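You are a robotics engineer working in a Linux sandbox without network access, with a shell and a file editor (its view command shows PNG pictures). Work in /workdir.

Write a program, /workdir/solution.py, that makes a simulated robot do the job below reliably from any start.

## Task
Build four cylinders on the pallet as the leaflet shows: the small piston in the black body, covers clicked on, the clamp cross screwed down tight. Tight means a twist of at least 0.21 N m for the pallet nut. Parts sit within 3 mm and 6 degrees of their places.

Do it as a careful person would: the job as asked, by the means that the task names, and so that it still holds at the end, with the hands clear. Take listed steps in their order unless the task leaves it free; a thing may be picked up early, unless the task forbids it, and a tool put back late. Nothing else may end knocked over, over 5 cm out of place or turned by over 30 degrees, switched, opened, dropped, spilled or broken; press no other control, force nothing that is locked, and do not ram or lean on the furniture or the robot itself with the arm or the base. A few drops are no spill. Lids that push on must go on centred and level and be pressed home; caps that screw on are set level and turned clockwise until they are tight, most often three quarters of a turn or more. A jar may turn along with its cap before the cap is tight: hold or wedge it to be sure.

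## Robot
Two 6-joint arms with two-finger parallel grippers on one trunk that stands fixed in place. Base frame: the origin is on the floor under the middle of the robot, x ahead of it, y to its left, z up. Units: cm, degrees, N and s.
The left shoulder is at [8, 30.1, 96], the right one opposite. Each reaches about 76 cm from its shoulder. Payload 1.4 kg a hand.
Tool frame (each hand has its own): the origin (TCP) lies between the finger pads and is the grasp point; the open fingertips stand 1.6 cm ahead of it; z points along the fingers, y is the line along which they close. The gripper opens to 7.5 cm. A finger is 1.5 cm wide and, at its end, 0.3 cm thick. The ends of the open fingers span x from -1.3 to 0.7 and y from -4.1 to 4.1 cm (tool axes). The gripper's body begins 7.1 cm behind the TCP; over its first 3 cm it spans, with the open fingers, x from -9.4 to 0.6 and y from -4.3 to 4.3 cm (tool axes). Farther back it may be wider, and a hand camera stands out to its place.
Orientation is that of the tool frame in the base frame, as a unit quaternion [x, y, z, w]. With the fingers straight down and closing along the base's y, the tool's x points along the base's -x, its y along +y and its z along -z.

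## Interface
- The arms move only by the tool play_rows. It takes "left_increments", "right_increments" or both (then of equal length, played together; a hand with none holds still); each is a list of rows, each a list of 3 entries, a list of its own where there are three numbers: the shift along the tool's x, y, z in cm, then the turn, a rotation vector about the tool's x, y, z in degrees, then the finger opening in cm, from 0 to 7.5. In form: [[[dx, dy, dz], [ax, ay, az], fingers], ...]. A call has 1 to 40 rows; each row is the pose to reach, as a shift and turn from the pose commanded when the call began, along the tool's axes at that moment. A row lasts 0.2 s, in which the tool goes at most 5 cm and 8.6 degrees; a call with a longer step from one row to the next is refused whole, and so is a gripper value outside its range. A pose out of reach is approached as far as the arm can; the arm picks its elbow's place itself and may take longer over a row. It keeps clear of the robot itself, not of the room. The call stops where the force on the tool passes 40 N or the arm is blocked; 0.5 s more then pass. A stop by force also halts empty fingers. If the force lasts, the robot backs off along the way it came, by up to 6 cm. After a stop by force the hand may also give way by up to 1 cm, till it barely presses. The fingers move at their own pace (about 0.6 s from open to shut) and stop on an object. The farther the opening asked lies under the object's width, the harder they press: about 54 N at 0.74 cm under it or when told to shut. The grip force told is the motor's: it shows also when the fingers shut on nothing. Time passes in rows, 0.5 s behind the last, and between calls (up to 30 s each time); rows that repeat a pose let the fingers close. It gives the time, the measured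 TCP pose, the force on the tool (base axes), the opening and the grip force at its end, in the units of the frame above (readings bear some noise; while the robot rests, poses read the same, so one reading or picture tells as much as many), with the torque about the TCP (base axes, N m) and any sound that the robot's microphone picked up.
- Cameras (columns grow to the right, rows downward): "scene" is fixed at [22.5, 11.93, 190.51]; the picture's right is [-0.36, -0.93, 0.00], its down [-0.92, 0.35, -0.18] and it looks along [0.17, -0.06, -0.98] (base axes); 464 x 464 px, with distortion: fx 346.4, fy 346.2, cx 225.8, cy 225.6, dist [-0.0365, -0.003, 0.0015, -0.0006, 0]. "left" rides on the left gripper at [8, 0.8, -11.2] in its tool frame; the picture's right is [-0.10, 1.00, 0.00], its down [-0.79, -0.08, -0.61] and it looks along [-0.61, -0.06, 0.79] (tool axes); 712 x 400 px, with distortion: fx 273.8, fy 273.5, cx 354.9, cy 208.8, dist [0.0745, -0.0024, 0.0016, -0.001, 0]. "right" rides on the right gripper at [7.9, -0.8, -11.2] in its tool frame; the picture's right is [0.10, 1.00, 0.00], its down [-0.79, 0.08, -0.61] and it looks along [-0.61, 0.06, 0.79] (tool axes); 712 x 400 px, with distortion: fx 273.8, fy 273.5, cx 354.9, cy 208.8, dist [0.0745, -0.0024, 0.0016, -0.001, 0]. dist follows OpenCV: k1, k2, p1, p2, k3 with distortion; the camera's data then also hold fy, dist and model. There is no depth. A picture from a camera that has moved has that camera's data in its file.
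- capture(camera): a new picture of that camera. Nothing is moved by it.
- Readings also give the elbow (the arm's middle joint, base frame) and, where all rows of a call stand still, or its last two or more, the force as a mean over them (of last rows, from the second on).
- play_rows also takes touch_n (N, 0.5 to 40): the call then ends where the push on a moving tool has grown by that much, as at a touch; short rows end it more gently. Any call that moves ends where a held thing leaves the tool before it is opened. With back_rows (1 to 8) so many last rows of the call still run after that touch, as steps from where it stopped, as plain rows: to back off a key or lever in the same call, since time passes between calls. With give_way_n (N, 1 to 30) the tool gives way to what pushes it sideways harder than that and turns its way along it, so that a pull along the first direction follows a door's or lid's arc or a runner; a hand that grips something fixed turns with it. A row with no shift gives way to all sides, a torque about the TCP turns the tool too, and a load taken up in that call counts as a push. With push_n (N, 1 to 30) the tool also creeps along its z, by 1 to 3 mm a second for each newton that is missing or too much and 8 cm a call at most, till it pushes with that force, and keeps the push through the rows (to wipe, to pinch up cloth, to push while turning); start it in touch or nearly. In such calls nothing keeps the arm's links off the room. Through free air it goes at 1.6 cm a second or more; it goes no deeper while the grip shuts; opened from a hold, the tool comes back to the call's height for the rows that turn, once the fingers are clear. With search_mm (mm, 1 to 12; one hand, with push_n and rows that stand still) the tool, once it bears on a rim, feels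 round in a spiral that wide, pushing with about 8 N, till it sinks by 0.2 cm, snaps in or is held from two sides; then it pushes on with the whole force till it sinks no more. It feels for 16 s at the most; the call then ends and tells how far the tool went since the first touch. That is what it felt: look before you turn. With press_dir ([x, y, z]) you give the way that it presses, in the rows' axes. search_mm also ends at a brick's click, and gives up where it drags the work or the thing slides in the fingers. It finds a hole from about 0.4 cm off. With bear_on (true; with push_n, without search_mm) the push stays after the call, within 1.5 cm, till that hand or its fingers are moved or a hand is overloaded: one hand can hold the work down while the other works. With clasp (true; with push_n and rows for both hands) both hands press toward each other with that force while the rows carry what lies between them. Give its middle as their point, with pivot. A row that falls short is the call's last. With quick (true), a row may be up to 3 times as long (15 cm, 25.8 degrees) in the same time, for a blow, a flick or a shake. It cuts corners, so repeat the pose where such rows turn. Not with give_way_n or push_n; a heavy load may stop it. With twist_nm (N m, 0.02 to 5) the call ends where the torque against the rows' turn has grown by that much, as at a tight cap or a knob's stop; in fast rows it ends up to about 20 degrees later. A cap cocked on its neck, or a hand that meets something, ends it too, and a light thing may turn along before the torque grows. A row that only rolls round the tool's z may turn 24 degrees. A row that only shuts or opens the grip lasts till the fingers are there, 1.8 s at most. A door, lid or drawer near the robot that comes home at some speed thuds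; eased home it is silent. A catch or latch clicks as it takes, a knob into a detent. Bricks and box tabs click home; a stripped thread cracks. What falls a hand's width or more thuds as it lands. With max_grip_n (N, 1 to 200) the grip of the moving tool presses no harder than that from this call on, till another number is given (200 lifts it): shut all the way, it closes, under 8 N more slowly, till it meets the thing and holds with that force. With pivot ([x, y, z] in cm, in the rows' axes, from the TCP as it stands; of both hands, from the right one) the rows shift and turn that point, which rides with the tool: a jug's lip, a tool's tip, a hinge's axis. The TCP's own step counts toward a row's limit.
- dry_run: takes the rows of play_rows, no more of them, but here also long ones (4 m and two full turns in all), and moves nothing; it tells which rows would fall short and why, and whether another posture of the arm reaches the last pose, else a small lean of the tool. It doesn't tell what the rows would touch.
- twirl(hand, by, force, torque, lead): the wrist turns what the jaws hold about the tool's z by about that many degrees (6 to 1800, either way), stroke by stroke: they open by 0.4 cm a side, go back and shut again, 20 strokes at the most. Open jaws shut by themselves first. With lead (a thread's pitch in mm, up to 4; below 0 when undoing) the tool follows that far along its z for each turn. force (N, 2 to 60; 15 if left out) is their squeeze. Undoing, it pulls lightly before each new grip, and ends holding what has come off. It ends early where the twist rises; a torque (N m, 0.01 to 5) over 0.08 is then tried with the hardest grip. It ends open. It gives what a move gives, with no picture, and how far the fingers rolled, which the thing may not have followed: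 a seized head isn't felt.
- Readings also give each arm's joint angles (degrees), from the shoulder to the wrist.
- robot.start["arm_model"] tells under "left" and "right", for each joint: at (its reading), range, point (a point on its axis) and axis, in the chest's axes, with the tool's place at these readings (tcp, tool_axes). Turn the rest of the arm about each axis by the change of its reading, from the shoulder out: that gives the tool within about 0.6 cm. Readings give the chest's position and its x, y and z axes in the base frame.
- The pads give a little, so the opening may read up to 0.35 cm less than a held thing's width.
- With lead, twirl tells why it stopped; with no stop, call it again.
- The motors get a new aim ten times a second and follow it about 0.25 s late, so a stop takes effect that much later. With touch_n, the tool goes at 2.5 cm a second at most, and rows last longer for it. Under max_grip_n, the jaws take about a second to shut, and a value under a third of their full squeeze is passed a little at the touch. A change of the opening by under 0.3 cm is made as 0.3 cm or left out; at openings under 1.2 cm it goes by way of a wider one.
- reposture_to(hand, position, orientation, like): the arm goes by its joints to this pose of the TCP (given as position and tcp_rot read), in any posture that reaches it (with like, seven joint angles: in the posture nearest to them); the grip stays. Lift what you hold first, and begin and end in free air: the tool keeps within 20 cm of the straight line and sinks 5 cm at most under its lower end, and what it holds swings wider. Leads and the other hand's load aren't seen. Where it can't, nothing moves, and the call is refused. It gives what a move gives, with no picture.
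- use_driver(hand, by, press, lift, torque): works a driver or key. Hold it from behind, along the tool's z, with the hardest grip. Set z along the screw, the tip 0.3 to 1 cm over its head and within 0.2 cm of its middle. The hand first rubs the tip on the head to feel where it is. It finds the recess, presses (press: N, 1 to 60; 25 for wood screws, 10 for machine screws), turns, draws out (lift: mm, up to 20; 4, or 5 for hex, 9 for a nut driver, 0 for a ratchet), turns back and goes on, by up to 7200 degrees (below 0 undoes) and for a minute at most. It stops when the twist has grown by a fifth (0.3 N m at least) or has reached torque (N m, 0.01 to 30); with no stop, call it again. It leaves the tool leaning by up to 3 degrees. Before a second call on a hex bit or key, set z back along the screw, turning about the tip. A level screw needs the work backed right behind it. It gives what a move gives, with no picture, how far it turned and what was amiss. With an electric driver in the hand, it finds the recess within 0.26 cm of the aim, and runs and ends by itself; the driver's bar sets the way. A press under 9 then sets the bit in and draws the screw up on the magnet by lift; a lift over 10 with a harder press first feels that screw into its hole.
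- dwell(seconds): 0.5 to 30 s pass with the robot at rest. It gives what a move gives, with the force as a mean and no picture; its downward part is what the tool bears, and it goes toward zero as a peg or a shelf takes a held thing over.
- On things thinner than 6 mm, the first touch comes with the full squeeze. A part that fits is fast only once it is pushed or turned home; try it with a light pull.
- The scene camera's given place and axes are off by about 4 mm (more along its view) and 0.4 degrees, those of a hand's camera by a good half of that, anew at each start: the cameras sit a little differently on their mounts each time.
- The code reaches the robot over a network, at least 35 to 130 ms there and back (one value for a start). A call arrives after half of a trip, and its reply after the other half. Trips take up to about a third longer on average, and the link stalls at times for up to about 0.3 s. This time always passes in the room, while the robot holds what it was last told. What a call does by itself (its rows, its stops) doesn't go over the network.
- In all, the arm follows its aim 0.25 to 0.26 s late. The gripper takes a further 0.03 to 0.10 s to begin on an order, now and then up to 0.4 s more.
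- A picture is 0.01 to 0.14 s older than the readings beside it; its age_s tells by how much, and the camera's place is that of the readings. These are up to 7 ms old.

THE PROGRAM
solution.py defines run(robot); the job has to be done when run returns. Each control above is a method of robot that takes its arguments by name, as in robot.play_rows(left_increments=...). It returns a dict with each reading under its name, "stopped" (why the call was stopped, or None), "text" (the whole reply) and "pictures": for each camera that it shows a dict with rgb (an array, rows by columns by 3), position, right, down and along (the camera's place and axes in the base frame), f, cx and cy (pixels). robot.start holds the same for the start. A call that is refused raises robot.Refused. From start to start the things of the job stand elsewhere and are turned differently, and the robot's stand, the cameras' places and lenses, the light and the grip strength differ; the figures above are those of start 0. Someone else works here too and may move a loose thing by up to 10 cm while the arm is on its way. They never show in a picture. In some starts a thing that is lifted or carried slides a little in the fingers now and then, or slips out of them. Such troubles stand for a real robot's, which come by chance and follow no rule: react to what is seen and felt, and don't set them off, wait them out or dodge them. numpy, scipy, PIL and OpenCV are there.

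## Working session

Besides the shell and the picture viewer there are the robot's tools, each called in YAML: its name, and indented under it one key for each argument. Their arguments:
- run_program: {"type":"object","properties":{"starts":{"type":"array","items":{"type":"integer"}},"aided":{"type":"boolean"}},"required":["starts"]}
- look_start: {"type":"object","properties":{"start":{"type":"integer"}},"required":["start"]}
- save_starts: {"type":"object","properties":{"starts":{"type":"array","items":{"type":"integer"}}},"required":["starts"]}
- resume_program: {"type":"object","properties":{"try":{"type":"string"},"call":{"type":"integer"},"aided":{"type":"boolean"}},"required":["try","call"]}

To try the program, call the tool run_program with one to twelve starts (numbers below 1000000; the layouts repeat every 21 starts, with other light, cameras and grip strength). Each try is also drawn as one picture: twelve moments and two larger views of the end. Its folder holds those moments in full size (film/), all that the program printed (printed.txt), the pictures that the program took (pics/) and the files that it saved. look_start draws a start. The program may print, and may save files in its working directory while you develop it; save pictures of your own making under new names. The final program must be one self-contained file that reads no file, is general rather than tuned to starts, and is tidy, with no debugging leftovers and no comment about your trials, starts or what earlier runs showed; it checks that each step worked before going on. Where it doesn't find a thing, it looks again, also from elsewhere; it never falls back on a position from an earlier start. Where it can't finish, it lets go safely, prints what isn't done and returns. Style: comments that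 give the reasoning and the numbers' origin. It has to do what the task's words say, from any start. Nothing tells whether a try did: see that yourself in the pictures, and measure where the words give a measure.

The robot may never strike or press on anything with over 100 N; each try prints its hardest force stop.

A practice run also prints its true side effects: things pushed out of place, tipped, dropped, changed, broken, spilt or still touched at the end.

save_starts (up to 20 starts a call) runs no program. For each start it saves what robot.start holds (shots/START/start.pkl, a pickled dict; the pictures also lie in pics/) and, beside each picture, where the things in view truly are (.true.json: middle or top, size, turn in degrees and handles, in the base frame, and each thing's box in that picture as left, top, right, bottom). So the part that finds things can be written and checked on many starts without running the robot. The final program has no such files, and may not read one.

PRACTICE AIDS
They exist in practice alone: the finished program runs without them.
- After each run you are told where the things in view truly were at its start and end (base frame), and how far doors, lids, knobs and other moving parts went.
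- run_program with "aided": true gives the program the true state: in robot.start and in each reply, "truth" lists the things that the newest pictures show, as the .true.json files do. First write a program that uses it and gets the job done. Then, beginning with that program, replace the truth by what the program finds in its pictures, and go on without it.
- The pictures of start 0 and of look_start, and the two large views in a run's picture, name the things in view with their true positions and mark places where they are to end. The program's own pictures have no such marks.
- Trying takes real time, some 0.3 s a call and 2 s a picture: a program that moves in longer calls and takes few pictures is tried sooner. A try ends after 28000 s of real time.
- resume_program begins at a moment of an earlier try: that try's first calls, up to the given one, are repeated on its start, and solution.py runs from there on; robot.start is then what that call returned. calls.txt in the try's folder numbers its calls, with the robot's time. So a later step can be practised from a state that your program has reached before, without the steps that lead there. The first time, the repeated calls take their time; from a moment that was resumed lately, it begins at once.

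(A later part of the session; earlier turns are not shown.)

```bash
cd /workdir; cat src/s40_fit.py src/s45_hand.py src/s50_kin.py src/s55_find.py
```

```text
# ---------------------------------------------------------------- fitting solids to a picture


class Picture:
    """One camera picture, with its lens, and its colours scaled so that the bench top is WOOD."""

    def __init__(self, data, gain=None):
        self.focal, self.middle = np.array([data["f"], data["fy"]]), np.array([data["cx"], data["cy"]])
        self.lens = np.array(data["dist"], float)
        axes = np.array([data["right"], data["down"], data["along"]], float).T
        self.read = pose(data["position"], Rotation.from_matrix(axes).as_matrix())
        self.raw = data["rgb"]
        self.height, self.width = self.raw.shape[:2]
        # The wood is by far the largest thing of its hue: red over green over blue, by moderate steps.
        r, g, b = (cv2.blur(self.raw, (3, 3))[::3, ::3].reshape(-1, 3) + 1.0).T
        wood = (r > 1.05 * g) & (r < 1.6 * g) & (g > 1.15 * b) & (g < 2.1 * b) & (r > 50)
        if wood.mean() > (0.02 if gain is None else 0.12):
            gain = COLOUR[WOOD] / [np.median(r[wood]), np.median(g[wood]), np.median(b[wood])]
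        self.gain = np.ones(3, np.float32) if gain is None else np.float32(gain)
        # A lens blurs light, not grey levels.  Only in light (about their square) does a blurred edge stay in place.
        self.light = cv2.GaussianBlur((self.raw * self.gain) ** 2, (0, 0), 0.6)
        self.rgb = np.sqrt(self.light)

    def project(self, points):
        x, y = np.moveaxis(points[..., :2] / np.maximum(points[..., 2:], 1e-3), -1, 0)
        k1, k2, p1, p2, _ = self.lens
        rr = x * x + y * y
        # Far outside the picture the lens polynomial folds back, so it is held at its value for r^2 = 4.
        held = np.minimum(rr, 4.0)
        k = 1 + k1 * held + k2 * held * held
        near = rr < 4.0
        bent = np.stack([x * k + near * (2 * p1 * x * y + p2 * (rr + 2 * x * x)),
                         y * k + near * (p1 * (rr + 2 * y * y) + 2 * p2 * x * y)], -1)
        return bent * self.focal + self.middle

    def rays(self, pixels):
        pixels = np.asarray(pixels, float).reshape(-1, 2)
        rays = np.c_[(pixels - self.middle) / self.focal, np.ones(len(pixels))]
        for _ in range(5):
            rays[:, :2] += 0.85 * (pixels - self.project(rays)) / self.focal
        return rays

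    def inside(self, pixels, margin=2):
        return ((pixels >= margin) & (pixels <= [self.width - 1 - margin, self.height - 1 - margin])).all(-1)

    def sample(self, image, pixels):
        flat = pixels.reshape(len(pixels), -1, 2).astype(np.float32)
        found = cv2.remap(image, flat[..., 0], flat[..., 1], cv2.INTER_CUBIC, borderMode=cv2.BORDER_REPLICATE)
        return found.reshape(pixels.shape[:-1] + image.shape[2:])

    def pull(self, points, normals):
        """How many pixels points move along their normals in the picture, per cm along the camera's axes."""
        here = self.project(points)
        return np.stack([((self.project(points + 1e-3 * e) - here) * normals).sum(1) for e in np.eye(3)], 1) * 1e3


def pixel_slopes(points, pull, frame):
    """The same for shifts and turns (degrees) of the points along and about the axes of frame."""
    return np.c_[pull @ frame[:3, :3], np.radians(np.cross(points - frame[:3, 3], pull) @ frame[:3, :3])]


def peaks(strength, steps):
    """Local maxima along each row, placed between the samples by a parabola: (places, heights), 0 high elsewhere."""
    before, at, after = strength[:, :-2], strength[:, 1:-1], strength[:, 2:]
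    peak = (at >= before) & (at > after) & (before > 0) & (after > 0)
    return steps[1:-1] + (steps[1] - steps[0]) / 2 * (after - before) / np.maximum(2 * at - before - after, 1e-6) * peak, at * peak


class Edges:
    """The edges that the first `count` of things should show in a picture; poses are in the camera's frame."""

    def __init__(self, picture, things, count, gap=3.0, outline_only=False):
        self.picture = picture
        columns = []
        for i, (shape, at) in enumerate(things[:count]):
            points, along, number = shape.edges(-at[:3, 3] @ at[:3, :3], gap / picture.focal[0])
            columns.append((points, carry(at, points), along @ at[:3, :3].T, number, np.full(len(points), i)))
        own, points, along, number, owner = [np.concatenate(column) for column in zip(*columns)]
        pixels = picture.project(points)
        way = picture.project(points + 0.01 * along) - pixels
        normal = unit(np.c_[-way[:, 1], way[:, 0]])
        index = np.flatnonzero(picture.inside(pixels, 3) & (points[:, 2] > 2))
        depth = cast(things, points[index] / points[index, 2:])[0]
        index = index[depth > points[index, 2] - 0.03]
        # What lies just to either side tells whether there is an edge at all, and between which colours.  A crease
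        # within one colour is weak, and of use only where no change of colour lies within two pixels.
        sides = picture.rays(np.concatenate([pixels[index] + k * normal[index] for k in (-0.25, 0.25, -2, 2)]))
        depth, stuff, facing, which = [np.array(np.split(column, 4)) for column in cast(things, sides)]
        change = stuff[0] != stuff[1]
        crease = ((facing[2] * facing[3]).sum(1) < 0.5) | (abs(depth[0] - depth[1]) > 0.8)
        crease &= ((facing[0] * facing[1]).sum(1) < 0.85) | (abs(depth[0] - depth[1]) > 0.8)
        keep = change | (crease & (stuff[2:] == stuff[0]).all(0) & (not outline_only))
        keep &= ~((stuff == FINGER) & (depth < points[index, 2] + 1.0)).any(0)
        stuff = stuff[:2]
        index, self.stuff, self.change = index[keep], stuff[:, keep], change[keep]
        self.own, self.points, self.number, self.owner = own[index], points[index], number[index], owner[index]
        self.pixels, self.normal = pixels[index], normal[index]
        step = COLOUR[self.stuff[1]] - COLOUR[self.stuff[0]]
        # Close under a part the white pallet lies in such deep shadow that it is the darker of the two.
        shaded = np.diff(COLOUR[self.stuff] * np.where(self.stuff == WHITE, 0.33, 1)[..., None], axis=0)[0]
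        self.ways = unit(np.stack([step, np.where(norm(shaded, axis=1, keepdims=True) > 60, shaded, step)], 1))
        # Bare metal mirrors its surroundings, and like colours differ by shading only: such edges have no known sign.
        metal = np.isin(self.stuff, (STEEL, COIL, SILVER)).any(0)
        self.signed = (norm(step, axis=1) > np.where(metal, 110, 35)) & (self.stuff != VOID).all(0)
        self.weight = np.where(self.signed, 1.0, np.where(self.change, 0.6, 0.3))

    def strength(self, slope):
        """How well colour slopes (edge, place, colour) agree with each edge."""
        size = norm(slope, axis=-1)
        along = (slope @ self.ways.transpose(0, 2, 1)).max(-1)
        return np.where(self.signed[:, None], size * np.clip(along / (size + 1e-6) / 0.7, 0, 1), size)

    def best_shift(self, reach):
        """The shift in the picture, up to reach pixels, that lays most of the edges on edges of the right kind."""
        step = 1 if reach <= 8 else 2
        rgb = cv2.GaussianBlur(self.picture.rgb, (0, 0), 0.6 * step)
        slopes = [cv2.Sobel(rgb, -1, dx, 1 - dx, scale=1 / 8) for dx in (1, 0)]
        span = np.arange(-(reach // step), reach // step + 1) * step
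        shifts = np.stack(np.meshgrid(span, span), -1).reshape(-1, 2)
        shifts = shifts[norm(shifts, axis=1) <= reach]
        some = self.pick(np.flatnonzero(self.change)[::max(1, self.change.sum() // 250)])
        u, v = np.moveaxis(np.rint(some.pixels).astype(int)[:, None] + shifts, -1, 0)
        u, v = u.clip(0, self.picture.width - 1), v.clip(0, self.picture.height - 1)
        across = slopes[0][v, u] * some.normal[:, :1, None] + slopes[1][v, u] * some.normal[:, 1:, None]
        along = slopes[1][v, u] * some.normal[:, :1, None] - slopes[0][v, u] * some.normal[:, 1:, None]
        s = np.maximum(some.strength(across) - 0.7 * norm(along, axis=-1), 0)
        score = some.weight @ (s / (s + 8.0)) * (1 - 0.15 * (norm(shifts, axis=1) / reach) ** 2)
        return shifts[score.argmax()].astype(float)

    def pick(self, index):
        out = copy.copy(self)
        for name, value in vars(self).items():
            if name != "picture":
                setattr(out, name, value[:, index] if name == "stuff" else value[index])
        return out

    def candidates(self, reach, shift):
        """Along each edge's normal: places (pixels from the edge) where the colour changes fastest, and how fast,
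        in grey levels per pixel."""
        steps = np.arange(-reach - 1, reach + 1.01, 0.5)
        along = self.normal[:, ::-1] * [1, -1]
        line = (self.pixels + shift)[:, None] + steps[:, None] * self.normal[:, None]
        light = sum(self.picture.sample(self.picture.light, line + k * along[:, None]) for k in (-1.2, 0, 1.2)).clip(1) / 3
        slope = (light[:, 2:] - light[:, :-2]) / (2 * np.sqrt(light.mean(1, keepdims=True)))
        place, strength = peaks(self.strength(slope) * self.picture.inside(line[:, 1:-1], 1), steps[1:-1])
        return place + (self.normal @ shift)[:, None], strength


class Fit:
    """Moves things (in the camera's frame) till their edges lie on the picture's.

    The unknowns are steps of six numbers: one of the whole room against the camera, then one of each thing in its
    own frame; `doubt` is their covariance.  `room` moves with the things and `hand` with the camera; these two only
    hide things or give them a background.
    """

    def __init__(self, picture, things, doubt, room=(), hand=(), reaches=(4, 2), search=0):
        count = len(things)
        prior = inv(doubt)
        self.state, self.doubt = np.zeros(len(prior)), doubt
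        self.poses, motion = [at for _, at in things], np.eye(4)
        self.shares, self.counts, self.edges = np.zeros(count), np.zeros(count), None
        for stage, reach in enumerate(reaches):
            scene = [(shape, at) for (shape, _), at in zip(things, self.poses)]
            scene += [(shape, motion @ at) for shape, at in room] + list(hand)
            edges = Edges(picture, scene, count, gap=4.0 if reach > 4 else 3.0, outline_only=reach > 4)
            if edges.change.sum() < 6:
                return
            shift = edges.best_shift(search) if search and stage == 0 else np.zeros(2)
            place, strength = edges.candidates(reach, shift)
            # Grain makes slopes of 2 or 3 grey levels; of two edges near each other the stronger is liked better.
            firm, liking = strength ** 2 / (strength ** 2 + 5.0 ** 2), strength / (strength + 15.0)
            rows, offset = np.arange(len(place)), edges.normal @ shift
            points, here = edges.points, np.zeros(len(place))
            for width in np.geomspace(0.7 * reach, max(0.5, 0.2 * reach), 5):
                j = (liking * np.exp(-0.5 * ((place - offset[:, None]) / (1.5 * width)) ** 2)).argmax(1)
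                aim = place[rows, j]
                weight = edges.weight * firm[rows, j] / (1 + ((aim - offset) / width) ** 2) ** 2
                pull = picture.pull(points, edges.normal)
                slopes = np.zeros((len(points), len(prior)))
                slopes[:, :6] = pixel_slopes(points, pull, motion)
                for i, at in enumerate(self.poses):
                    own = edges.owner == i
                    slopes[own, 6 + 6 * i:12 + 6 * i] = pixel_slopes(points[own], pull[own], at)
                information = slopes.T @ (slopes * weight[:, None]) + prior
                self.state += np.linalg.solve(information, slopes.T @ (weight * (aim - here)) - prior @ self.state)
                motion = step_pose(self.state[:6])
                self.poses = [motion @ at @ step_pose(self.state[6 + 6 * i:12 + 6 * i]) for i, (_, at) in enumerate(things)]
                stack = np.array(self.poses)[edges.owner]
                points = np.einsum("kij,kj->ki", stack[:, :3, :3], edges.own) + stack[:, :3, 3]
                offset = here = ((picture.project(points) - edges.pixels) * edges.normal).sum(1)
        self.edges, self.doubt = edges, inv(information)
        # An edge counts as found where a clear change of colour lies within a pixel of it.
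        self.found = (abs(aim - here) < 1.0) & (strength[rows, j] > 4.0)
        worth = edges.weight * np.where(edges.change, 1.0, 0.5)
        self.counts = np.bincount(edges.owner, worth, count)
        self.shares = np.bincount(edges.owner, worth * self.found, count) / np.maximum(self.counts, 1e-6)


# ---------------------------------------------------------------- the hand
# Tool frame.  One finger at opening 0, level by level: z, its far edge's x, its inner and its outer face's y.

FINGER_LEVELS = ((1.4, -0.45, 0.0, 0.25), (-1.5, -2.7, 0.0, 0.7), (-5.2, -6.1, 0.2, 2.3), (-7.2, -9.0, 0.2, 2.7))
FINGER_NEAR = 0.72
# Its outline as the hand's camera sees it: down the outer edge, along the tip and up the inner face's far edge.
FINGER_OUTLINE = np.array([(0.75, 2.13, -4.88), (0.75, 1.29, -2.88), (0.75, 0.68, -1.42), (0.75, 0.22, 1.14), (0.77, 0.0, 1.34),
                           (-0.3, -0.06, 1.25), (-1.82, -0.04, -0.38), (-3.33, 0.07, -2.08), (-4.78, 0.16, -3.68)])


def make_finger(side):
    """A finger's solid, 0.06 cm too large so that it masks safely."""
    shape = Shape()
    for pair in zip(FINGER_LEVELS[:-1], FINGER_LEVELS[1:]):
        shape.block(FINGER, [(x, side * y, z) for z, far, inner, outer in pair
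                             for x in (FINGER_NEAR + 0.1, far) for y in (inner - 0.06, outer + 0.1)])
    return shape.block(FINGER, [(x, side * y, z) for x in (1.0, -9.0) for y in (-4.6, 2.9) for z in (-5.9, -7.6)])


FINGERS = {side: make_finger(side) for side in (1, -1)}
PALM = Shape().block(FINGER, [(x, y, z) for x in (-9.4, 1.2) for y in (-4.6, 4.6) for z in (-13.0, -6.6)])


def hand_solids(tool, opening):
    return [(PALM, tool)] + [(FINGERS[side], tool @ pose((0, side * opening / 2, 0))) for side in (1, -1)]


def fit_mount(pictures, mount, opening):
    """Where the camera truly sits in the tool frame, from the open fingers' outline in its pictures.

    The given place is off by about 0.25 cm and 0.25 degrees.  The fingers stay put in the pictures while all else
    moves, so the brightest value of each pixel shows them dark on a light ground.
    """
    picture = pictures[0]
    light = np.max([p.light.mean(2) for p in pictures], 0)
    share = (np.arange(8)[:, None] + 0.5) / 8
    pieces = [(a + share * (b - a), np.tile(unit(b - a), (8, 1))) for a, b in zip(FINGER_OUTLINE[:-1], FINGER_OUTLINE[1:])
              if norm(b - a) > 0.5]
    own, along = [np.concatenate(column) for column in zip(*pieces)]
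    side = np.repeat([1.0, -1.0], len(own))[:, None]
    own, along = [np.r_[v, v * [1, -1, 1]] for v in (own + [0, opening / 2, 0], along)]
    prior, state = np.diag(1 / np.repeat([0.25, 0.25], 3) ** 2), np.zeros(6)
    for reach in (16, 12, 8, 5, 3, 2, 2):
        tool = inv(mount) @ step_pose(state)
        points = carry(tool, own)
        pixels = picture.project(points)
        way = picture.project(carry(tool, own + 0.01 * along)) - pixels
        outward = unit(np.c_[-way[:, 1], way[:, 0]]) * side
        steps = np.arange(-reach - 1, reach + 1.01, 0.5)
        line = picture.sample(light, pixels[:, None] + steps[:, None] * outward[:, None])
        place, strength = peaks((line[:, 2:] - line[:, :-2]).clip(0), steps[1:-1])
        j = (np.arange(len(place)), strength.argmax(1))
        weight = 4.0 * (strength[j] > 500) / (1 + (place[j] / (0.4 * reach)) ** 2)
        slopes = pixel_slopes(points, picture.pull(points, outward), tool)
        state += np.linalg.solve(slopes.T @ (slopes * weight[:, None]) + prior, slopes.T @ (weight * place[j]) - prior @ state)
    return inv(step_pose(state)) @ mount, float(np.mean((abs(place[j]) < 1) & (weight > 0)))


# ---------------------------------------------------------------- the arms' geometry
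# Lengths are those of robot.start["arm_model"].  side is +1 for the left arm and -1 for the right one.

UPPER_ARM, FOREARM, FOREARM_BEND, WRIST_LINK = 26.4, 25.225, 13.76, 7.4
SHOULDER_OUT = 2.0
WRIST_TO_TCP = np.array([4.4, 0.0, 16.63])


def root_of(side):
    return np.array([6.0, 30.0 * side, 96.0])


def orient(yaw, tilt):
    """Tool axes with the fingers closing on a level line, tipped up from straight down by tilt, toward yaw."""
    return turn([0, 0, yaw]) @ turn([0, -tilt, 0]) @ np.diag([-1.0, 1.0, -1.0])


def joint_frames(side, q):
    """The frame behind each joint; the joints turn about their z, y, y, y, x and z."""
    links = (pose(root_of(side), turn([0, 0, -side * q[0]])), pose((SHOULDER_OUT, 0, 0), turn([0, q[1], 0])),
             pose((0, 0, UPPER_ARM), turn([0, q[2] - FOREARM_BEND, 0])), pose((0, 0, FOREARM), turn([0, q[3] + FOREARM_BEND, 0])),
             pose((0, 0, WRIST_LINK), turn([-side * (q[4] - 90), 0, 0])), pose((0, 0, 0), turn([0, 0, -side * q[5]])))
    return list(itertools.accumulate(links, np.matmul))


def tool_for(side, q):
    return joint_frames(side, q)[-1] @ pose(WRIST_TO_TCP)


def joints_for(side, at):
    """Joint angles for tool poses, and how far from the shoulder they put the wrist (cm)."""
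    x, z = at[..., :3, 0], at[..., :3, 2]
    w = at[..., :3, 3] - at[..., :3, :3] @ WRIST_TO_TCP - root_of(side)
    ahead = unit(w * [1, 1, 0])
    across = np.cross(UP, ahead)
    pitch = np.arctan2((z * ahead).sum(-1), -z[..., 2])
    r = norm(w[..., :2], axis=-1) - SHOULDER_OUT - WRIST_LINK * np.sin(pitch)
    h = w[..., 2] + WRIST_LINK * np.cos(pitch)
    stretch = np.hypot(r, h)
    bend = np.arccos(np.clip((stretch ** 2 - UPPER_ARM ** 2 - FOREARM ** 2) / (2 * UPPER_ARM * FOREARM), -1, 1))
    shoulder = np.arctan2(r, h) - np.arctan2(FOREARM * np.sin(bend), UPPER_ARM + FOREARM * np.cos(bend))
    unrolled = -(ahead * np.cos(pitch)[..., None] + UP * np.sin(pitch)[..., None])
    roll = np.arctan2((x * np.cross(z, unrolled)).sum(-1), (x * unrolled).sum(-1))
    q = np.degrees([-side * np.arctan2(w[..., 1], w[..., 0]), shoulder, bend, np.pi - pitch - shoulder - bend,
                    side * np.arcsin(np.clip((z * across).sum(-1), -1, 1)), -side * roll])
    return np.moveaxis(q, 0, -1) + [0, 0, FOREARM_BEND, -FOREARM_BEND, 90, 0], stretch


class Errors:
    """Why a hand isn't where it is read: offsets of the joints, the arm's root and the tool, and sag under weight.

    The last six numbers take up what is left over in one posture; they fade as the arm leaves it.
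    """

    SPREAD = np.r_[[1.5, 1.5, 1.5, 3.5, 3.5, 3.5], [0.6] * 3, [0.6] * 3, [0.25] * 3, [0.4] * 3, [0.6] * 3, [0.07] * 3, [0.12] * 3]
    LOCAL = slice(21, 27)

    def __init__(self, side):
        self.side, self.values, self.posture = side, np.zeros(len(self.SPREAD)), np.zeros(6)

    def fading(self, q):
        return np.exp(-norm(q - self.posture) / 25.0)

    def parts(self, q, values):
        """The joints' offsets, and the poses in front of and behind the arm."""
        frames = joint_frames(self.side, q)
        # The shoulder, the elbow and the wrist sag by the level distance to the hand; 40 cm gives the stated number.
        levers = [(frames[5][:3, 3] + 8 * frames[5][:3, 2] - f[:3, 3]) @ frames[0][:3, 0] / 40 for f in frames[1:4]]
        root = pose(root_of(self.side))
        return (values[:6] + np.r_[0, values[18:21] * levers, 0, 0], root @ step_pose(values[6:12]) @ inv(root),
                step_pose(values[12:18] + values[self.LOCAL] * self.fading(q)))

    def true(self, read, values=None):
        q = joints_for(self.side, read)[0]
        offsets, front, back = self.parts(q, self.values if values is None else values)
        return front @ tool_for(self.side, q + offsets) @ inv(tool_for(self.side, q)) @ read @ back

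    def read(self, true):
        """The reading at which the tool is truly at this pose, or None beyond the arm's length."""
        q = joints_for(self.side, true)[0]
        for _ in range(3):
            offsets, front, back = self.parts(q, self.values)
            q, stretch = joints_for(self.side, inv(front) @ true @ inv(back))
            q = q - offsets
        return tool_for(self.side, q) if stretch < UPPER_ARM + FOREARM else None


# ---------------------------------------------------------------- finding parts in a picture


def colour_maps(picture):
    """For each colour name, the pixels that may be of it.  Ratios between the channels hardly change in a shadow."""
    r, g, b = np.moveaxis(cv2.GaussianBlur(picture.rgb, (0, 0), 0.5) + 4, -1, 0)
    warm, yellow, bright = np.log(r / g), np.log(g / b), (r + g + b) / 386
    wood = (abs(warm - 0.205) < 0.1) & (abs(yellow - 0.36) < 0.13) & (bright > 0.45) & (bright < 1.45)
    plain = (abs(warm - 0.03) < 0.17) & (abs(yellow) < 0.24)
    red = (warm > 0.6) & (yellow < 0.2)
    black = (bright < 0.56) & (yellow < 0.33) & (warm > -0.25)
    brass = (yellow > 0.52) & (warm > 0.18) & (warm < 0.7)
    maps = {"wood": wood, "white": plain & (bright > 0.85), "grey": plain & (bright > 0.3),
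            "dark grey": (abs(warm + 0.04) < 0.2) & (abs(yellow + 0.06) < 0.25) & (bright > 0.25) & (bright < 1.15),
            "red": red, "orange": (warm > 0.55) & (yellow > 0.1), "blue": (warm < -0.22) & (yellow < -0.25),
            "yellow": (yellow > 0.7) & (warm < 0.5), "black": black, "brass": brass}
    maps.update({"not " + name: ~pixels for name, pixels in maps.items()})
    maps["not wood"] &= ~brass & (warm > -0.2)
    return maps


class Search:
    """Tries each kind of part at all places of the bench top that one picture shows."""

    def __init__(self, picture, eye, solids):
        self.picture, self.eye, self.to_camera = picture, eye, inv(eye)
        self.maps = colour_maps(picture)
        # How far away the known things and the fingers are, at every third pixel.
        u, v = np.meshgrid(np.arange(1, picture.width + 1, 3), np.arange(1, picture.height + 1, 3))
        self.rays = picture.rays(np.c_[u.ravel(), v.ravel()])
        self.known = np.full(u.shape, 1e4, np.float32)
        self.explain(solids)

    def explain(self, solids):
        depth = cast(solids, self.rays)[0].reshape(self.known.shape).astype(np.float32)
        self.known = np.minimum(self.known, cv2.erode(depth, np.ones((3, 3))))

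    def test(self, places, points, colour):
        """For points of a part at each place (x, y, yaw): how many can be seen, and how many of those have the colour."""
        c, s = np.cos(places[:, 2:]), np.sin(places[:, 2:])
        spots = np.stack([places[:, :1] + c * points[:, 0] - s * points[:, 1], places[:, 1:2] + s * points[:, 0] + c * points[:, 1],
                          TABLE_Z + points[:, 2] + 0 * c], -1)
        spots = carry(self.to_camera, spots)
        pixels = self.picture.project(spots)
        seen = self.picture.inside(pixels, 1) & (spots[..., 2] > 3)
        u, v = np.moveaxis(np.rint(pixels * seen[..., None]).astype(int), -1, 0)
        seen &= self.known[v // 3, u // 3] > spots[..., 2] + 1.5
        return seen.sum(1), (seen & self.maps[colour][v, u]).sum(1)

    def places(self, kind, middle, reach):
        """Likely poses of the kind within reach of middle, the best first, with their scores."""
        gap = np.clip(0.25 * kind.radius, 0.22, 0.5 if kind is CROSS else 0.9)
        x, y = [a.ravel() for a in np.meshgrid(*[np.arange(m - reach, m + reach, gap) for m in middle])]
        # Beyond 50 cm a spring is under 9 pixels wide, and within 18 degrees of level all things hide each other.
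        away = np.hypot(x - self.eye[0, 3], y - self.eye[1, 3])
        near = (away < min(50 if kind.radius < 2.1 else 60, 3.1 * (self.eye[2, 3] - TABLE_Z))) & (np.hypot(x - middle[0], y - middle[1]) < reach)
        places = np.c_[x, y, np.arctan2(self.eye[1, 3] - y, self.eye[0, 3] - x)][near]
        colour, points = kind.probes[0]
        if kind.period:
            hub = np.r_[ring(0.9, 1.0, 4)] if kind is CROSS else ring(4.0, 0.9, 8)
            seen, right = self.test(places, hub, colour)
            places = places[(right >= 0.45 * seen) & (right >= 3)]
            yaws = np.radians(np.arange(0, min(kind.period, 180), 7.5))
            places = np.c_[np.repeat(places[:, :2], len(yaws), 0), np.tile(yaws, len(places))]
        else:
            places = places[self.test(places, points[[0, len(points) // 2]], colour)[1] > 0]
        score = np.ones(len(places))
        for colour, points in kind.probes + [("wood", kind.around)]:
            seen, right = self.test(places, points, colour)
            share = right / np.maximum(seen, 1)
            keep = (share >= (0.75 if colour == "wood" and not kind.period else 0.65)) & (seen >= 0.5 * len(points))
            places, score = places[keep], (score * share * (seen / len(points)) ** 0.2)[keep]
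        found = []
        while len(places) and len(found) < kind.count + 2:
            best = places[score.argmax()]
            close = norm(places[:, :2] - best[:2], axis=1) < 1.5 * kind.radius
            # All places that do about as well surround the true one.
            top = close & (score > 0.93 * score.max())
            found.append((upright(*places[top, :2].mean(0), TABLE_Z, np.degrees(best[2])), score.max()))
            places, score = places[~close], score[~close]
        return found

    def wood_at(self, spots):
        """Which of these places (x, y) show bare wood."""
        return self.test(np.c_[spots, np.zeros(len(spots))], np.zeros((1, 3)), "wood")[1] > 0
```

```bash
cd /workdir; cat src/s60_world.py src/s65_room.py
```

```text
# ---------------------------------------------------------------- what is where


class Thing:
    def __init__(self, kind, at, slot):
        self.kind, self.at, self.slot = kind, at, slot
        self.placed, self.misses = False, 0


class Eye:
    """A hand's camera: its mount as given and as found, and the errors of the arm that carries it."""

    def __init__(self, side, given_mount, slot):
        self.errors, self.slot = Errors(side), slot
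        self.given_mount = self.mount = given_mount
        self.gain, self.opening = None, 7.5
        # The thing in the fingers, its pose in the tool frame, and that pose when it was taken or had last slid.
        self.load = self.hold = self.taken = None

    def hold_doubt(self, spread):
        """A covariance for steps of the load in its own frame, from their spread at the pads: level along the pads, across
        them, and up.  Every part is gripped by a round wall, so it turns about its own axis as easily as between the pads."""
        tool = inv(self.taken)
        across = unit(tool[:3, 1] * [1, 1, 0])
        pads = pose(carry(tool, PAD), np.c_[np.cross(across, UP), across, UP])
        slopes = np.array([step_of(pads @ step_pose(0.01 * e) @ inv(pads)) * 100 for e in np.eye(6)]).T
        return slopes * np.square(spread) @ slopes.T + np.diag([0, 0, 0, 0, 0, spread[4] ** 2])


class View:
    """What one picture told: per thing its pose, the share of its edges that were found, and how many there were."""

    def __init__(self, picture, eye, read):
        self.picture, self.eye, self.read = picture, eye, read
        self.poses, self.shares, self.counts = {}, {}, {}

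    def camera(self, values=None):
        return self.eye.errors.true(self.read, values) @ self.eye.mount

    def hand(self):
        eye = self.eye
        return hand_solids(inv(eye.mount), eye.opening) + ([(eye.load.kind.shape, inv(eye.mount) @ eye.hold)] if eye.load else [])

    def shows(self, thing):
        return self.shares.get(thing, 0) >= least_share(thing.kind) and self.counts[thing] >= 4

    def astray(self):
        """Whether the things that can't have moved are well in view, and yet none of them fits."""
        fixed = [t for t, count in self.counts.items() if t.placed and t.kind in (BASE, PALLET, CROSS) and count > 30]
        return bool(fixed) and not any(self.shows(t) for t in fixed)


def least_share(kind):
    """The share of its edges that a thing shows where it truly is.  Bare metal shows fewer."""
    return 0.45 if kind in (SPRING, BODIES[SILVER], LARGE_PISTON, SMALL_PISTON) else 0.55


class World:
    """A Kalman filter over both arms' errors and the x, y and yaw of all things, fed by the hands' pictures."""

    # What a single picture gets wrong about a thing however many edges it shows: cm and degrees.
    SCATTER = np.array([0.025, 0.025, 0.025, 0.15, 0.15, 0.15])
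    # How well a part's pose at the pads is known when it has been taken, and when it may have slid between them.
    FIRM, LOOSE = (0.06, 0.05, 0.06, 0.4, 0.8, 0.4), (0.15, 0.06, 0.4, 0.6, 4.0, 0.6)

    def __init__(self):
        self.doubt = np.diag(np.tile(Errors.SPREAD, 2) ** 2)
        self.eyes, self.things = [], []
        # For each kind, the places that a part of it has gone from.
        self.gone = {}
        # The middles of 1 cm cells over all that the arms reach, and which of them have been seen as bare wood.
        self.cells = np.stack(np.meshgrid(np.arange(15.0, 90), np.arange(-70.0, 80), indexing="ij"), -1)
        self.bare = np.zeros(self.cells.shape[:2], bool)

    def add_eye(self, side, given_mount):
        self.eyes.append(Eye(side, given_mount, len(self.eyes) * len(Errors.SPREAD)))
        return self.eyes[-1]

    def add(self, kind, at, spread):
        self.things.append(Thing(kind, at, len(self.doubt)))
        self.doubt = np.pad(self.doubt, (0, 3))
        self.put(self.things[-1], at, spread)
        return self.things[-1]

    def put(self, thing, at, spread):
        """The thing now stands upright here, give or take spread (cm)."""
        own = slice(thing.slot, thing.slot + 3)
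        self.doubt[own] = self.doubt[:, own] = 0
        yaw_spread = min(np.degrees(spread / thing.kind.radius), 6.0) if thing.kind.period else 0.01
        self.doubt[own, own] = np.diag([spread, spread, yaw_spread]) ** 2
        thing.at, thing.misses = upright(*at[:3, 3], yaw_of(at)), 0

    def forget(self, thing):
        self.things.remove(thing)
        self.gone.setdefault(thing.kind, []).append(thing.at[:2, 3])

    def unsettle(self, eye):
        """The hand may be far from where it is thought to be, in this posture."""
        local = np.arange(len(Errors.SPREAD))[Errors.LOCAL] + eye.slot
        self.doubt[local, local] += np.repeat([0.6, 1.5], 3) ** 2

    def stir(self, thing, spread):
        """The thing has been touched, and may have moved by that much."""
        self.doubt[[thing.slot, thing.slot + 1], [thing.slot, thing.slot + 1]] += spread ** 2

    def scatter(self, thing):
        return self.SCATTER * (4 if thing.kind is SPRING else 1)

    def standing(self):
        return [t for t in self.things if all(t is not eye.load for eye in self.eyes)]

    def all_of(self, kind):
        return [t for t in self.things if t.kind is kind]

    def open_view(self, eye, data, reading):
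        """The camera's place is reckoned from the tool's reading, since it is by that reading that the hand is steered."""
        view = View(Picture(data, eye.gain), eye, reading)
        eye.gain = view.picture.gain
        errors = eye.errors
        q = joints_for(errors.side, view.read)[0]
        kept = errors.fading(q)
        local = np.arange(len(Errors.SPREAD))[Errors.LOCAL] + eye.slot
        errors.values[Errors.LOCAL] *= kept
        errors.posture = q
        self.doubt[local] *= kept
        self.doubt[:, local] *= kept
        self.doubt[local, local] += (1 - kept ** 2) * Errors.SPREAD[Errors.LOCAL] ** 2
        return view

    def in_view(self, view):
        to_camera = inv(view.camera())
        found = []
        for thing in self.standing():
            middle = carry(to_camera @ thing.at, UP * thing.kind.height / 2)
            corners = carry(to_camera @ thing.at, np.r_[ring(thing.kind.radius, 0, 6), [UP * thing.kind.height]])
            if norm(middle) < 55 and (view.picture.inside(view.picture.project(corners), 0) & (corners[:, 2] > 3)).any():
                found.append(thing)
        return found

    def background(self, view, without=()):
        to_camera = inv(view.camera())
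        return ([(t.kind.shape, to_camera @ t.at) for t in self.in_view(view) if t not in without and not t.misses]
                + [(TABLE, to_camera @ pose(UP * TABLE_Z))])

    def fit(self, view, things, scatter):
        """Fits the things to the view.  Returns the fit, and its unknowns' slopes and covariance."""
        eye, camera = view.eye, view.camera()
        to_camera, values = inv(camera), eye.errors.values
        slopes = np.zeros((6 + 6 * len(things), len(self.doubt)))
        for k, e in enumerate(np.eye(len(values))):
            slopes[:6, eye.slot + k] = step_of(inv(view.camera(values + 0.01 * e)) @ camera) * 100
        for i, thing in enumerate(things):
            slopes[6 + 6 * i:8 + 6 * i, thing.slot:thing.slot + 2] = thing.at[:2, :2].T
            slopes[11 + 6 * i, thing.slot + 2] = 1
        spread = [[0.02] * 3 + [0.04] * 3] + [scatter.get(t, self.scatter(t)) for t in things]
        doubt = slopes @ self.doubt @ slopes.T + np.diag(np.concatenate(spread) ** 2)
        solids = [(t.kind.shape, to_camera @ t.at) for t in things]
        # The first search along each edge reaches over two standard deviations of where the things show.
        shifts = [np.sqrt(np.trace(doubt[:3, :3]) + np.trace(doubt[6 + 6 * i:9 + 6 * i, 6 + 6 * i:9 + 6 * i])) / norm(at[:3, 3])
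                  for i, (_, at) in enumerate(solids)]
        pixels = 1.2 * view.picture.focal[0] * (max(shifts, default=0) + np.radians(np.sqrt(np.trace(doubt[3:6, 3:6]))))
        reaches = [r for r in (13, 8, 5) if r < 1.6 * pixels] + [4, 2]
        fit = Fit(view.picture, solids, doubt, self.background(view, things), view.hand(), reaches, int(min(pixels, 40)) if pixels > 8 else 0)
        return fit, slopes, doubt

    def fit_load(self, view):
        """Finds where the part sits in the fingers.  Its place on the bench told its distance from the camera better
        than its size does, so that is kept unless the picture shows that it has slid."""
        eye = view.eye
        loose, firm = eye.hold_doubt(self.LOOSE), eye.hold_doubt(self.FIRM)
        down = inv(view.camera())[:3, :3] @ -UP
        fit = None
        # A part slides the way its weight pulls it, by up to a centimetre at a time, and its axis stays midway between
        # the fingers.  Such a fit is believed only where it shows clearly more edges.
        for slide, reaches in ((0, (4, 2)), (0, (8, 5, 3, 2)), (0.45, (5, 3, 2)), (0.9, (5, 3, 2)), (1.35, (5, 3, 2))):
            first = moved(inv(eye.mount) @ eye.taken, slide * down)
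            other = Fit(view.picture, [(eye.load.kind.shape, first)], block_diag(1e-6 * np.eye(6), loose), self.background(view),
                        hand_solids(inv(eye.mount), eye.opening), reaches)
            centred = abs(carry(eye.mount @ other.poses[0], np.outer((0, 3), UP))[:, 1]).max() < 0.3
            if fit is None:
                fit, start, needed = other, eye.taken, other.shares[0] + 0.08
            elif centred and other.shares[0] > needed:
                fit, start, needed = other, eye.mount @ first, other.shares[0]
            if needed > 0.95:
                break
        view.shares[eye.load], view.counts[eye.load], view.load_fit = fit.shares[0], fit.counts[0], fit
        if not view.shows(eye.load):
            return
        own = inv(fit.doubt[6:, 6:])
        noise = inv(own - 0.999 * inv(loose))
        seen = noise @ own @ fit.state[6:]
        noise += np.diag(self.scatter(eye.load) ** 2)
        surprise = seen @ np.linalg.solve(firm + noise, seen)
        slid = surprise > 16 or not np.allclose(start, eye.taken)
        doubt = loose if slid else firm
        eye.hold = start @ step_pose(doubt @ np.linalg.solve(doubt + noise, seen))
        note("    hold", "share %.2f/%d" % (fit.shares[0], fit.counts[0]), "surprise %.1f" % surprise, "loose", fit.state[6:], "used", step_of(inv(eye.taken) @ eye.hold))
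        if slid:
            eye.taken = eye.hold

    def learn(self, view, scatter=None):
        """Fits all that the view should show, and takes what fits into the filter."""
        eye = view.eye
        if eye.load:
            self.fit_load(view)
        # A spring inside its body shows too little of itself.
        things = tried = [t for t in self.in_view(view) if not (t.placed and t.kind is SPRING)]
        for _ in range(3):
            if not things:
                break
            fit, slopes, doubt = self.fit(view, things, scatter or {})
            for thing, share, count in zip(things, fit.shares, fit.counts):
                view.shares[thing], view.counts[thing] = share, count
            # A thing that doesn't fit has been moved, or is hidden by something unknown; it mustn't pull the rest.
            wrong = [t for t in things if view.counts[t] >= 4 and not view.shows(t)]
            if not wrong:
                self.update(view, things, fit, slopes, doubt)
                break
            things = [t for t in things if t not in wrong]
        for thing in tried:
            if view.counts[thing] >= 4:
                thing.misses = 0 if view.shows(thing) or thing.placed else thing.misses + 1

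    def update(self, view, things, fit, slopes, doubt):
        eye = view.eye
        gain = self.doubt @ slopes.T @ inv(doubt)
        self.doubt -= gain @ (doubt - fit.doubt) @ gain.T
        self.doubt = (self.doubt + self.doubt.T) / 2
        change = gain @ fit.state
        # The errors act on the camera's pose not quite linearly; a second step makes up for that.
        own = slice(eye.slot, eye.slot + len(Errors.SPREAD))
        camera = view.camera()
        left_over = slopes[:6] @ change - step_of(inv(view.camera(eye.errors.values + change[own])) @ camera)
        change[own] += Errors.SPREAD ** 2 * (slopes[:6, own].T @ np.linalg.solve(slopes[:6, own] * Errors.SPREAD ** 2 @ slopes[:6, own].T, left_over))
        for other in self.eyes:
            other.errors.values += change[other.slot:other.slot + len(Errors.SPREAD)]
        for thing in self.things:
            dx, dy, yaw = change[thing.slot:thing.slot + 3]
            thing.at = moved(thing.at, (dx, dy, 0)) @ upright(0, 0, 0, yaw)
        camera = view.camera()
        for thing, at in zip(things, fit.poses):
            view.poses[thing] = camera @ at
        view.fit = fit

    def confirm(self, view, kind, at, without=()):
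        """Fits one part by itself near a pose.  Returns the share of its edges found, their number and its pose."""
        camera = view.camera()
        to_camera = inv(camera)
        room = self.background(view, without)
        # While the arm's errors are little known, the bench top's height and slope in the picture are so too.
        own = slice(view.eye.slot, view.eye.slot + 6)
        loose = np.sqrt(np.diag(self.doubt)[own] / Errors.SPREAD[:6] ** 2)[3:5].max()
        doubt = np.diag(np.r_[[0.01] * 6, 0.5, 0.5, 0.05 + 1.5 * loose, [0.2 + 4 * loose] * 2, 5.0 if kind.period else 0.01] ** 2)
        tries = []
        for yaw in (0, 180) if kind.period == 360 else (0,):
            fit = Fit(view.picture, [(kind.shape, to_camera @ at @ upright(0, 0, 0, yaw))], doubt, room, view.hand(),
                      reaches=(13, 8, 5, 3, 2) if kind.period else (4, 3, 2))
            tries.append((fit.shares[0], fit.counts[0], camera @ fit.poses[0]))
        return max(tries, key=lambda found: found[0])

    def discover(self, view, kinds, middle=(52, 5), reach=62):
        """Adds the parts of these kinds that the view shows and that aren't known yet, and drops those that are gone."""
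        camera = view.camera()
        to_camera = inv(camera)
        search = Search(view.picture, camera, self.background(view)[:-1] + view.hand())
        for thing in [t for t in self.standing() if t.misses]:
            if search.wood_at(carry(thing.at, ring(0.6 * thing.kind.columns[0, 2], 0, 6))[:, :2]).all():
                self.forget(thing)
        new = []
        for kind in kinds:
            for at, score in search.places(kind, middle, reach):
                if score < (0.85 if kind is SPRING else 0.6):
                    continue
                share, count, at = self.confirm(view, kind, at)
                if share < least_share(kind) + 0.2 or count < (6 if kind is SPRING else 12):
                    continue
                # It is one of the missing ones, if it stands where that stood or there would be too many otherwise.
                lost = sorted((t for t in self.all_of(kind) if t.misses), key=lambda t: norm(t.at[:2, 3] - at[:2, 3]))
                if lost and (norm(lost[0].at[:2, 3] - at[:2, 3]) < 2 * kind.radius or len(self.all_of(kind)) >= kind.count):
                    self.things.remove(lost[0])
                if all(norm(t.at[:2, 3] - at[:2, 3]) > max(t.kind.width, kind.width) / 2 + 0.5 for t in self.standing() if not t.misses):
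                    new.append(self.add(kind, pose((*at[:2, 3], TABLE_Z), at[:3, :3]), 2.0 if kind is BASE else 0.4))
                    search.explain([(kind.shape, to_camera @ at)])
        near = norm(self.cells - camera[:2, 3], axis=-1) < 3.1 * (camera[2, 3] - TABLE_Z)
        self.bare[near] |= search.wood_at(self.cells[near])
        return new


# ---------------------------------------------------------------- room for the hand

# The robot's beam, on which both arms stand: its front face and its top, with the room that dry_run asks for.
BEAM_X, BEAM_TOP = 17.4, 86.0
# The point of the pads that a part's axis runs through; for any tilt that axis leaves the pads by their lowest corner.
PAD = np.array([0.1, 0.0, 0.7])
FINGER_CORNER = np.array([FINGER_NEAR, 0.0, 1.4])


def hand_points(opening, mount):
    """Points on the hand's skin (tool frame), each with the room that it needs under it."""
    points = []
    levels = np.array(FINGER_LEVELS)[::-1]
    for z in np.r_[np.arange(1.4, -2, -0.6), np.arange(-2.6, -7.3, -0.9)]:
        far, inner, outer = [np.interp(z, levels[:, 0], levels[:, k]) for k in (1, 2, 3)]
        for x in np.linspace(FINGER_NEAR, far, int((FINGER_NEAR - far) / 1.1) + 2):
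            points += [(x, side * (opening / 2 + y), z, 0.02 + 0.1 * (1.4 - z)) for side in (1, -1) for y in (inner, outer + 0.1)]
    points += [(x, y, -6.2, 0.8) for x in (0.8, -3, -6, -9.4) for y in np.linspace(-4.4, 4.4, 9)]
    points += [(x - 4.4, y, z, 1.0) for z in (-10, -14, -18) for x, y, _ in ring(5.0, 0, 10)]
    camera = mount[:3, 3]
    points += [(*(share * camera + (1 - share) * np.array([0, 0, -11.0])), 1.5) for share in np.linspace(0.1, 0.9, 6)]
    # The camera's housing lies behind its lens.
    housing = camera - 1.0 * mount[:3, 2]
    points += [(*(housing + 1.8 * unit(np.array(way, float))), 0.7) for way in itertools.product((-1, 0, 1), repeat=3) if any(way)]
    return np.array(points)


def load_points(kind, hold):
    """The same for the underside of a part in the fingers."""
    points = np.concatenate([ring(r, 0, 8) + [x, y, 0] for x, y, r, _ in kind.columns[::1 + len(kind.columns) // 40]])
    if kind is PALLET:
        points = np.r_[points[::4], frame_points(7.9, 6.2, 0)]
    return np.c_[carry(hold, points), np.zeros(len(points))]


def columns_of(thing):
    return np.c_[carry(thing.at, thing.kind.columns * [1, 1, 0, 1] @ np.eye(4)[:, [0, 1, 3]]), thing.kind.columns[:, 2]]


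class Room:
    """For each height, the level distance from every place to the nearest thing that rises above it."""

    CELL, CORNER, SIZE = 0.2, np.array([0.0, -75.0]), (480, 780)

    def __init__(self, columns):
        columns = np.array(columns)
        tops = np.ceil(columns[:, 2] * 5 - 0.3) / 5
        self.tops = np.r_[np.unique(tops), BEAM_TOP]
        free = np.ones(self.SIZE, np.uint8)
        free[:int(BEAM_X / self.CELL)] = 0
        self.distance = np.full((len(self.tops) + 1,) + self.SIZE, 30.0, np.float32)
        for k, top in list(enumerate(self.tops))[::-1]:
            for x, y, _, r in columns[tops == top]:
                middle = np.rint(([x, y] - self.CORNER) / self.CELL * 16).astype(int)[::-1]
                cv2.circle(free, tuple(middle.tolist()), int((r / self.CELL - 0.3) * 16), 0, -1, shift=4)
            self.distance[k] = cv2.distanceTransform(free, cv2.DIST_L2, 5) * self.CELL

    def clearance(self, poses, points, extra=0.0):
        """For each pose, the least level distance of the points to things that come within their room plus extra."""
        spots = np.einsum("...ij,pj->...pi", poses[..., :3, :3], points[:, :3]) + poses[..., None, :3, 3]
        height = spots[..., 2] - points[:, 3] - extra
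        i, j = np.moveaxis(np.rint((spots[..., :2] - self.CORNER) / self.CELL).astype(int).clip(0, np.array(self.SIZE) - 1), -1, 0)
        return (self.distance[np.searchsorted(self.tops, height), i, j] * (height > TABLE_Z)).min(-1)
```

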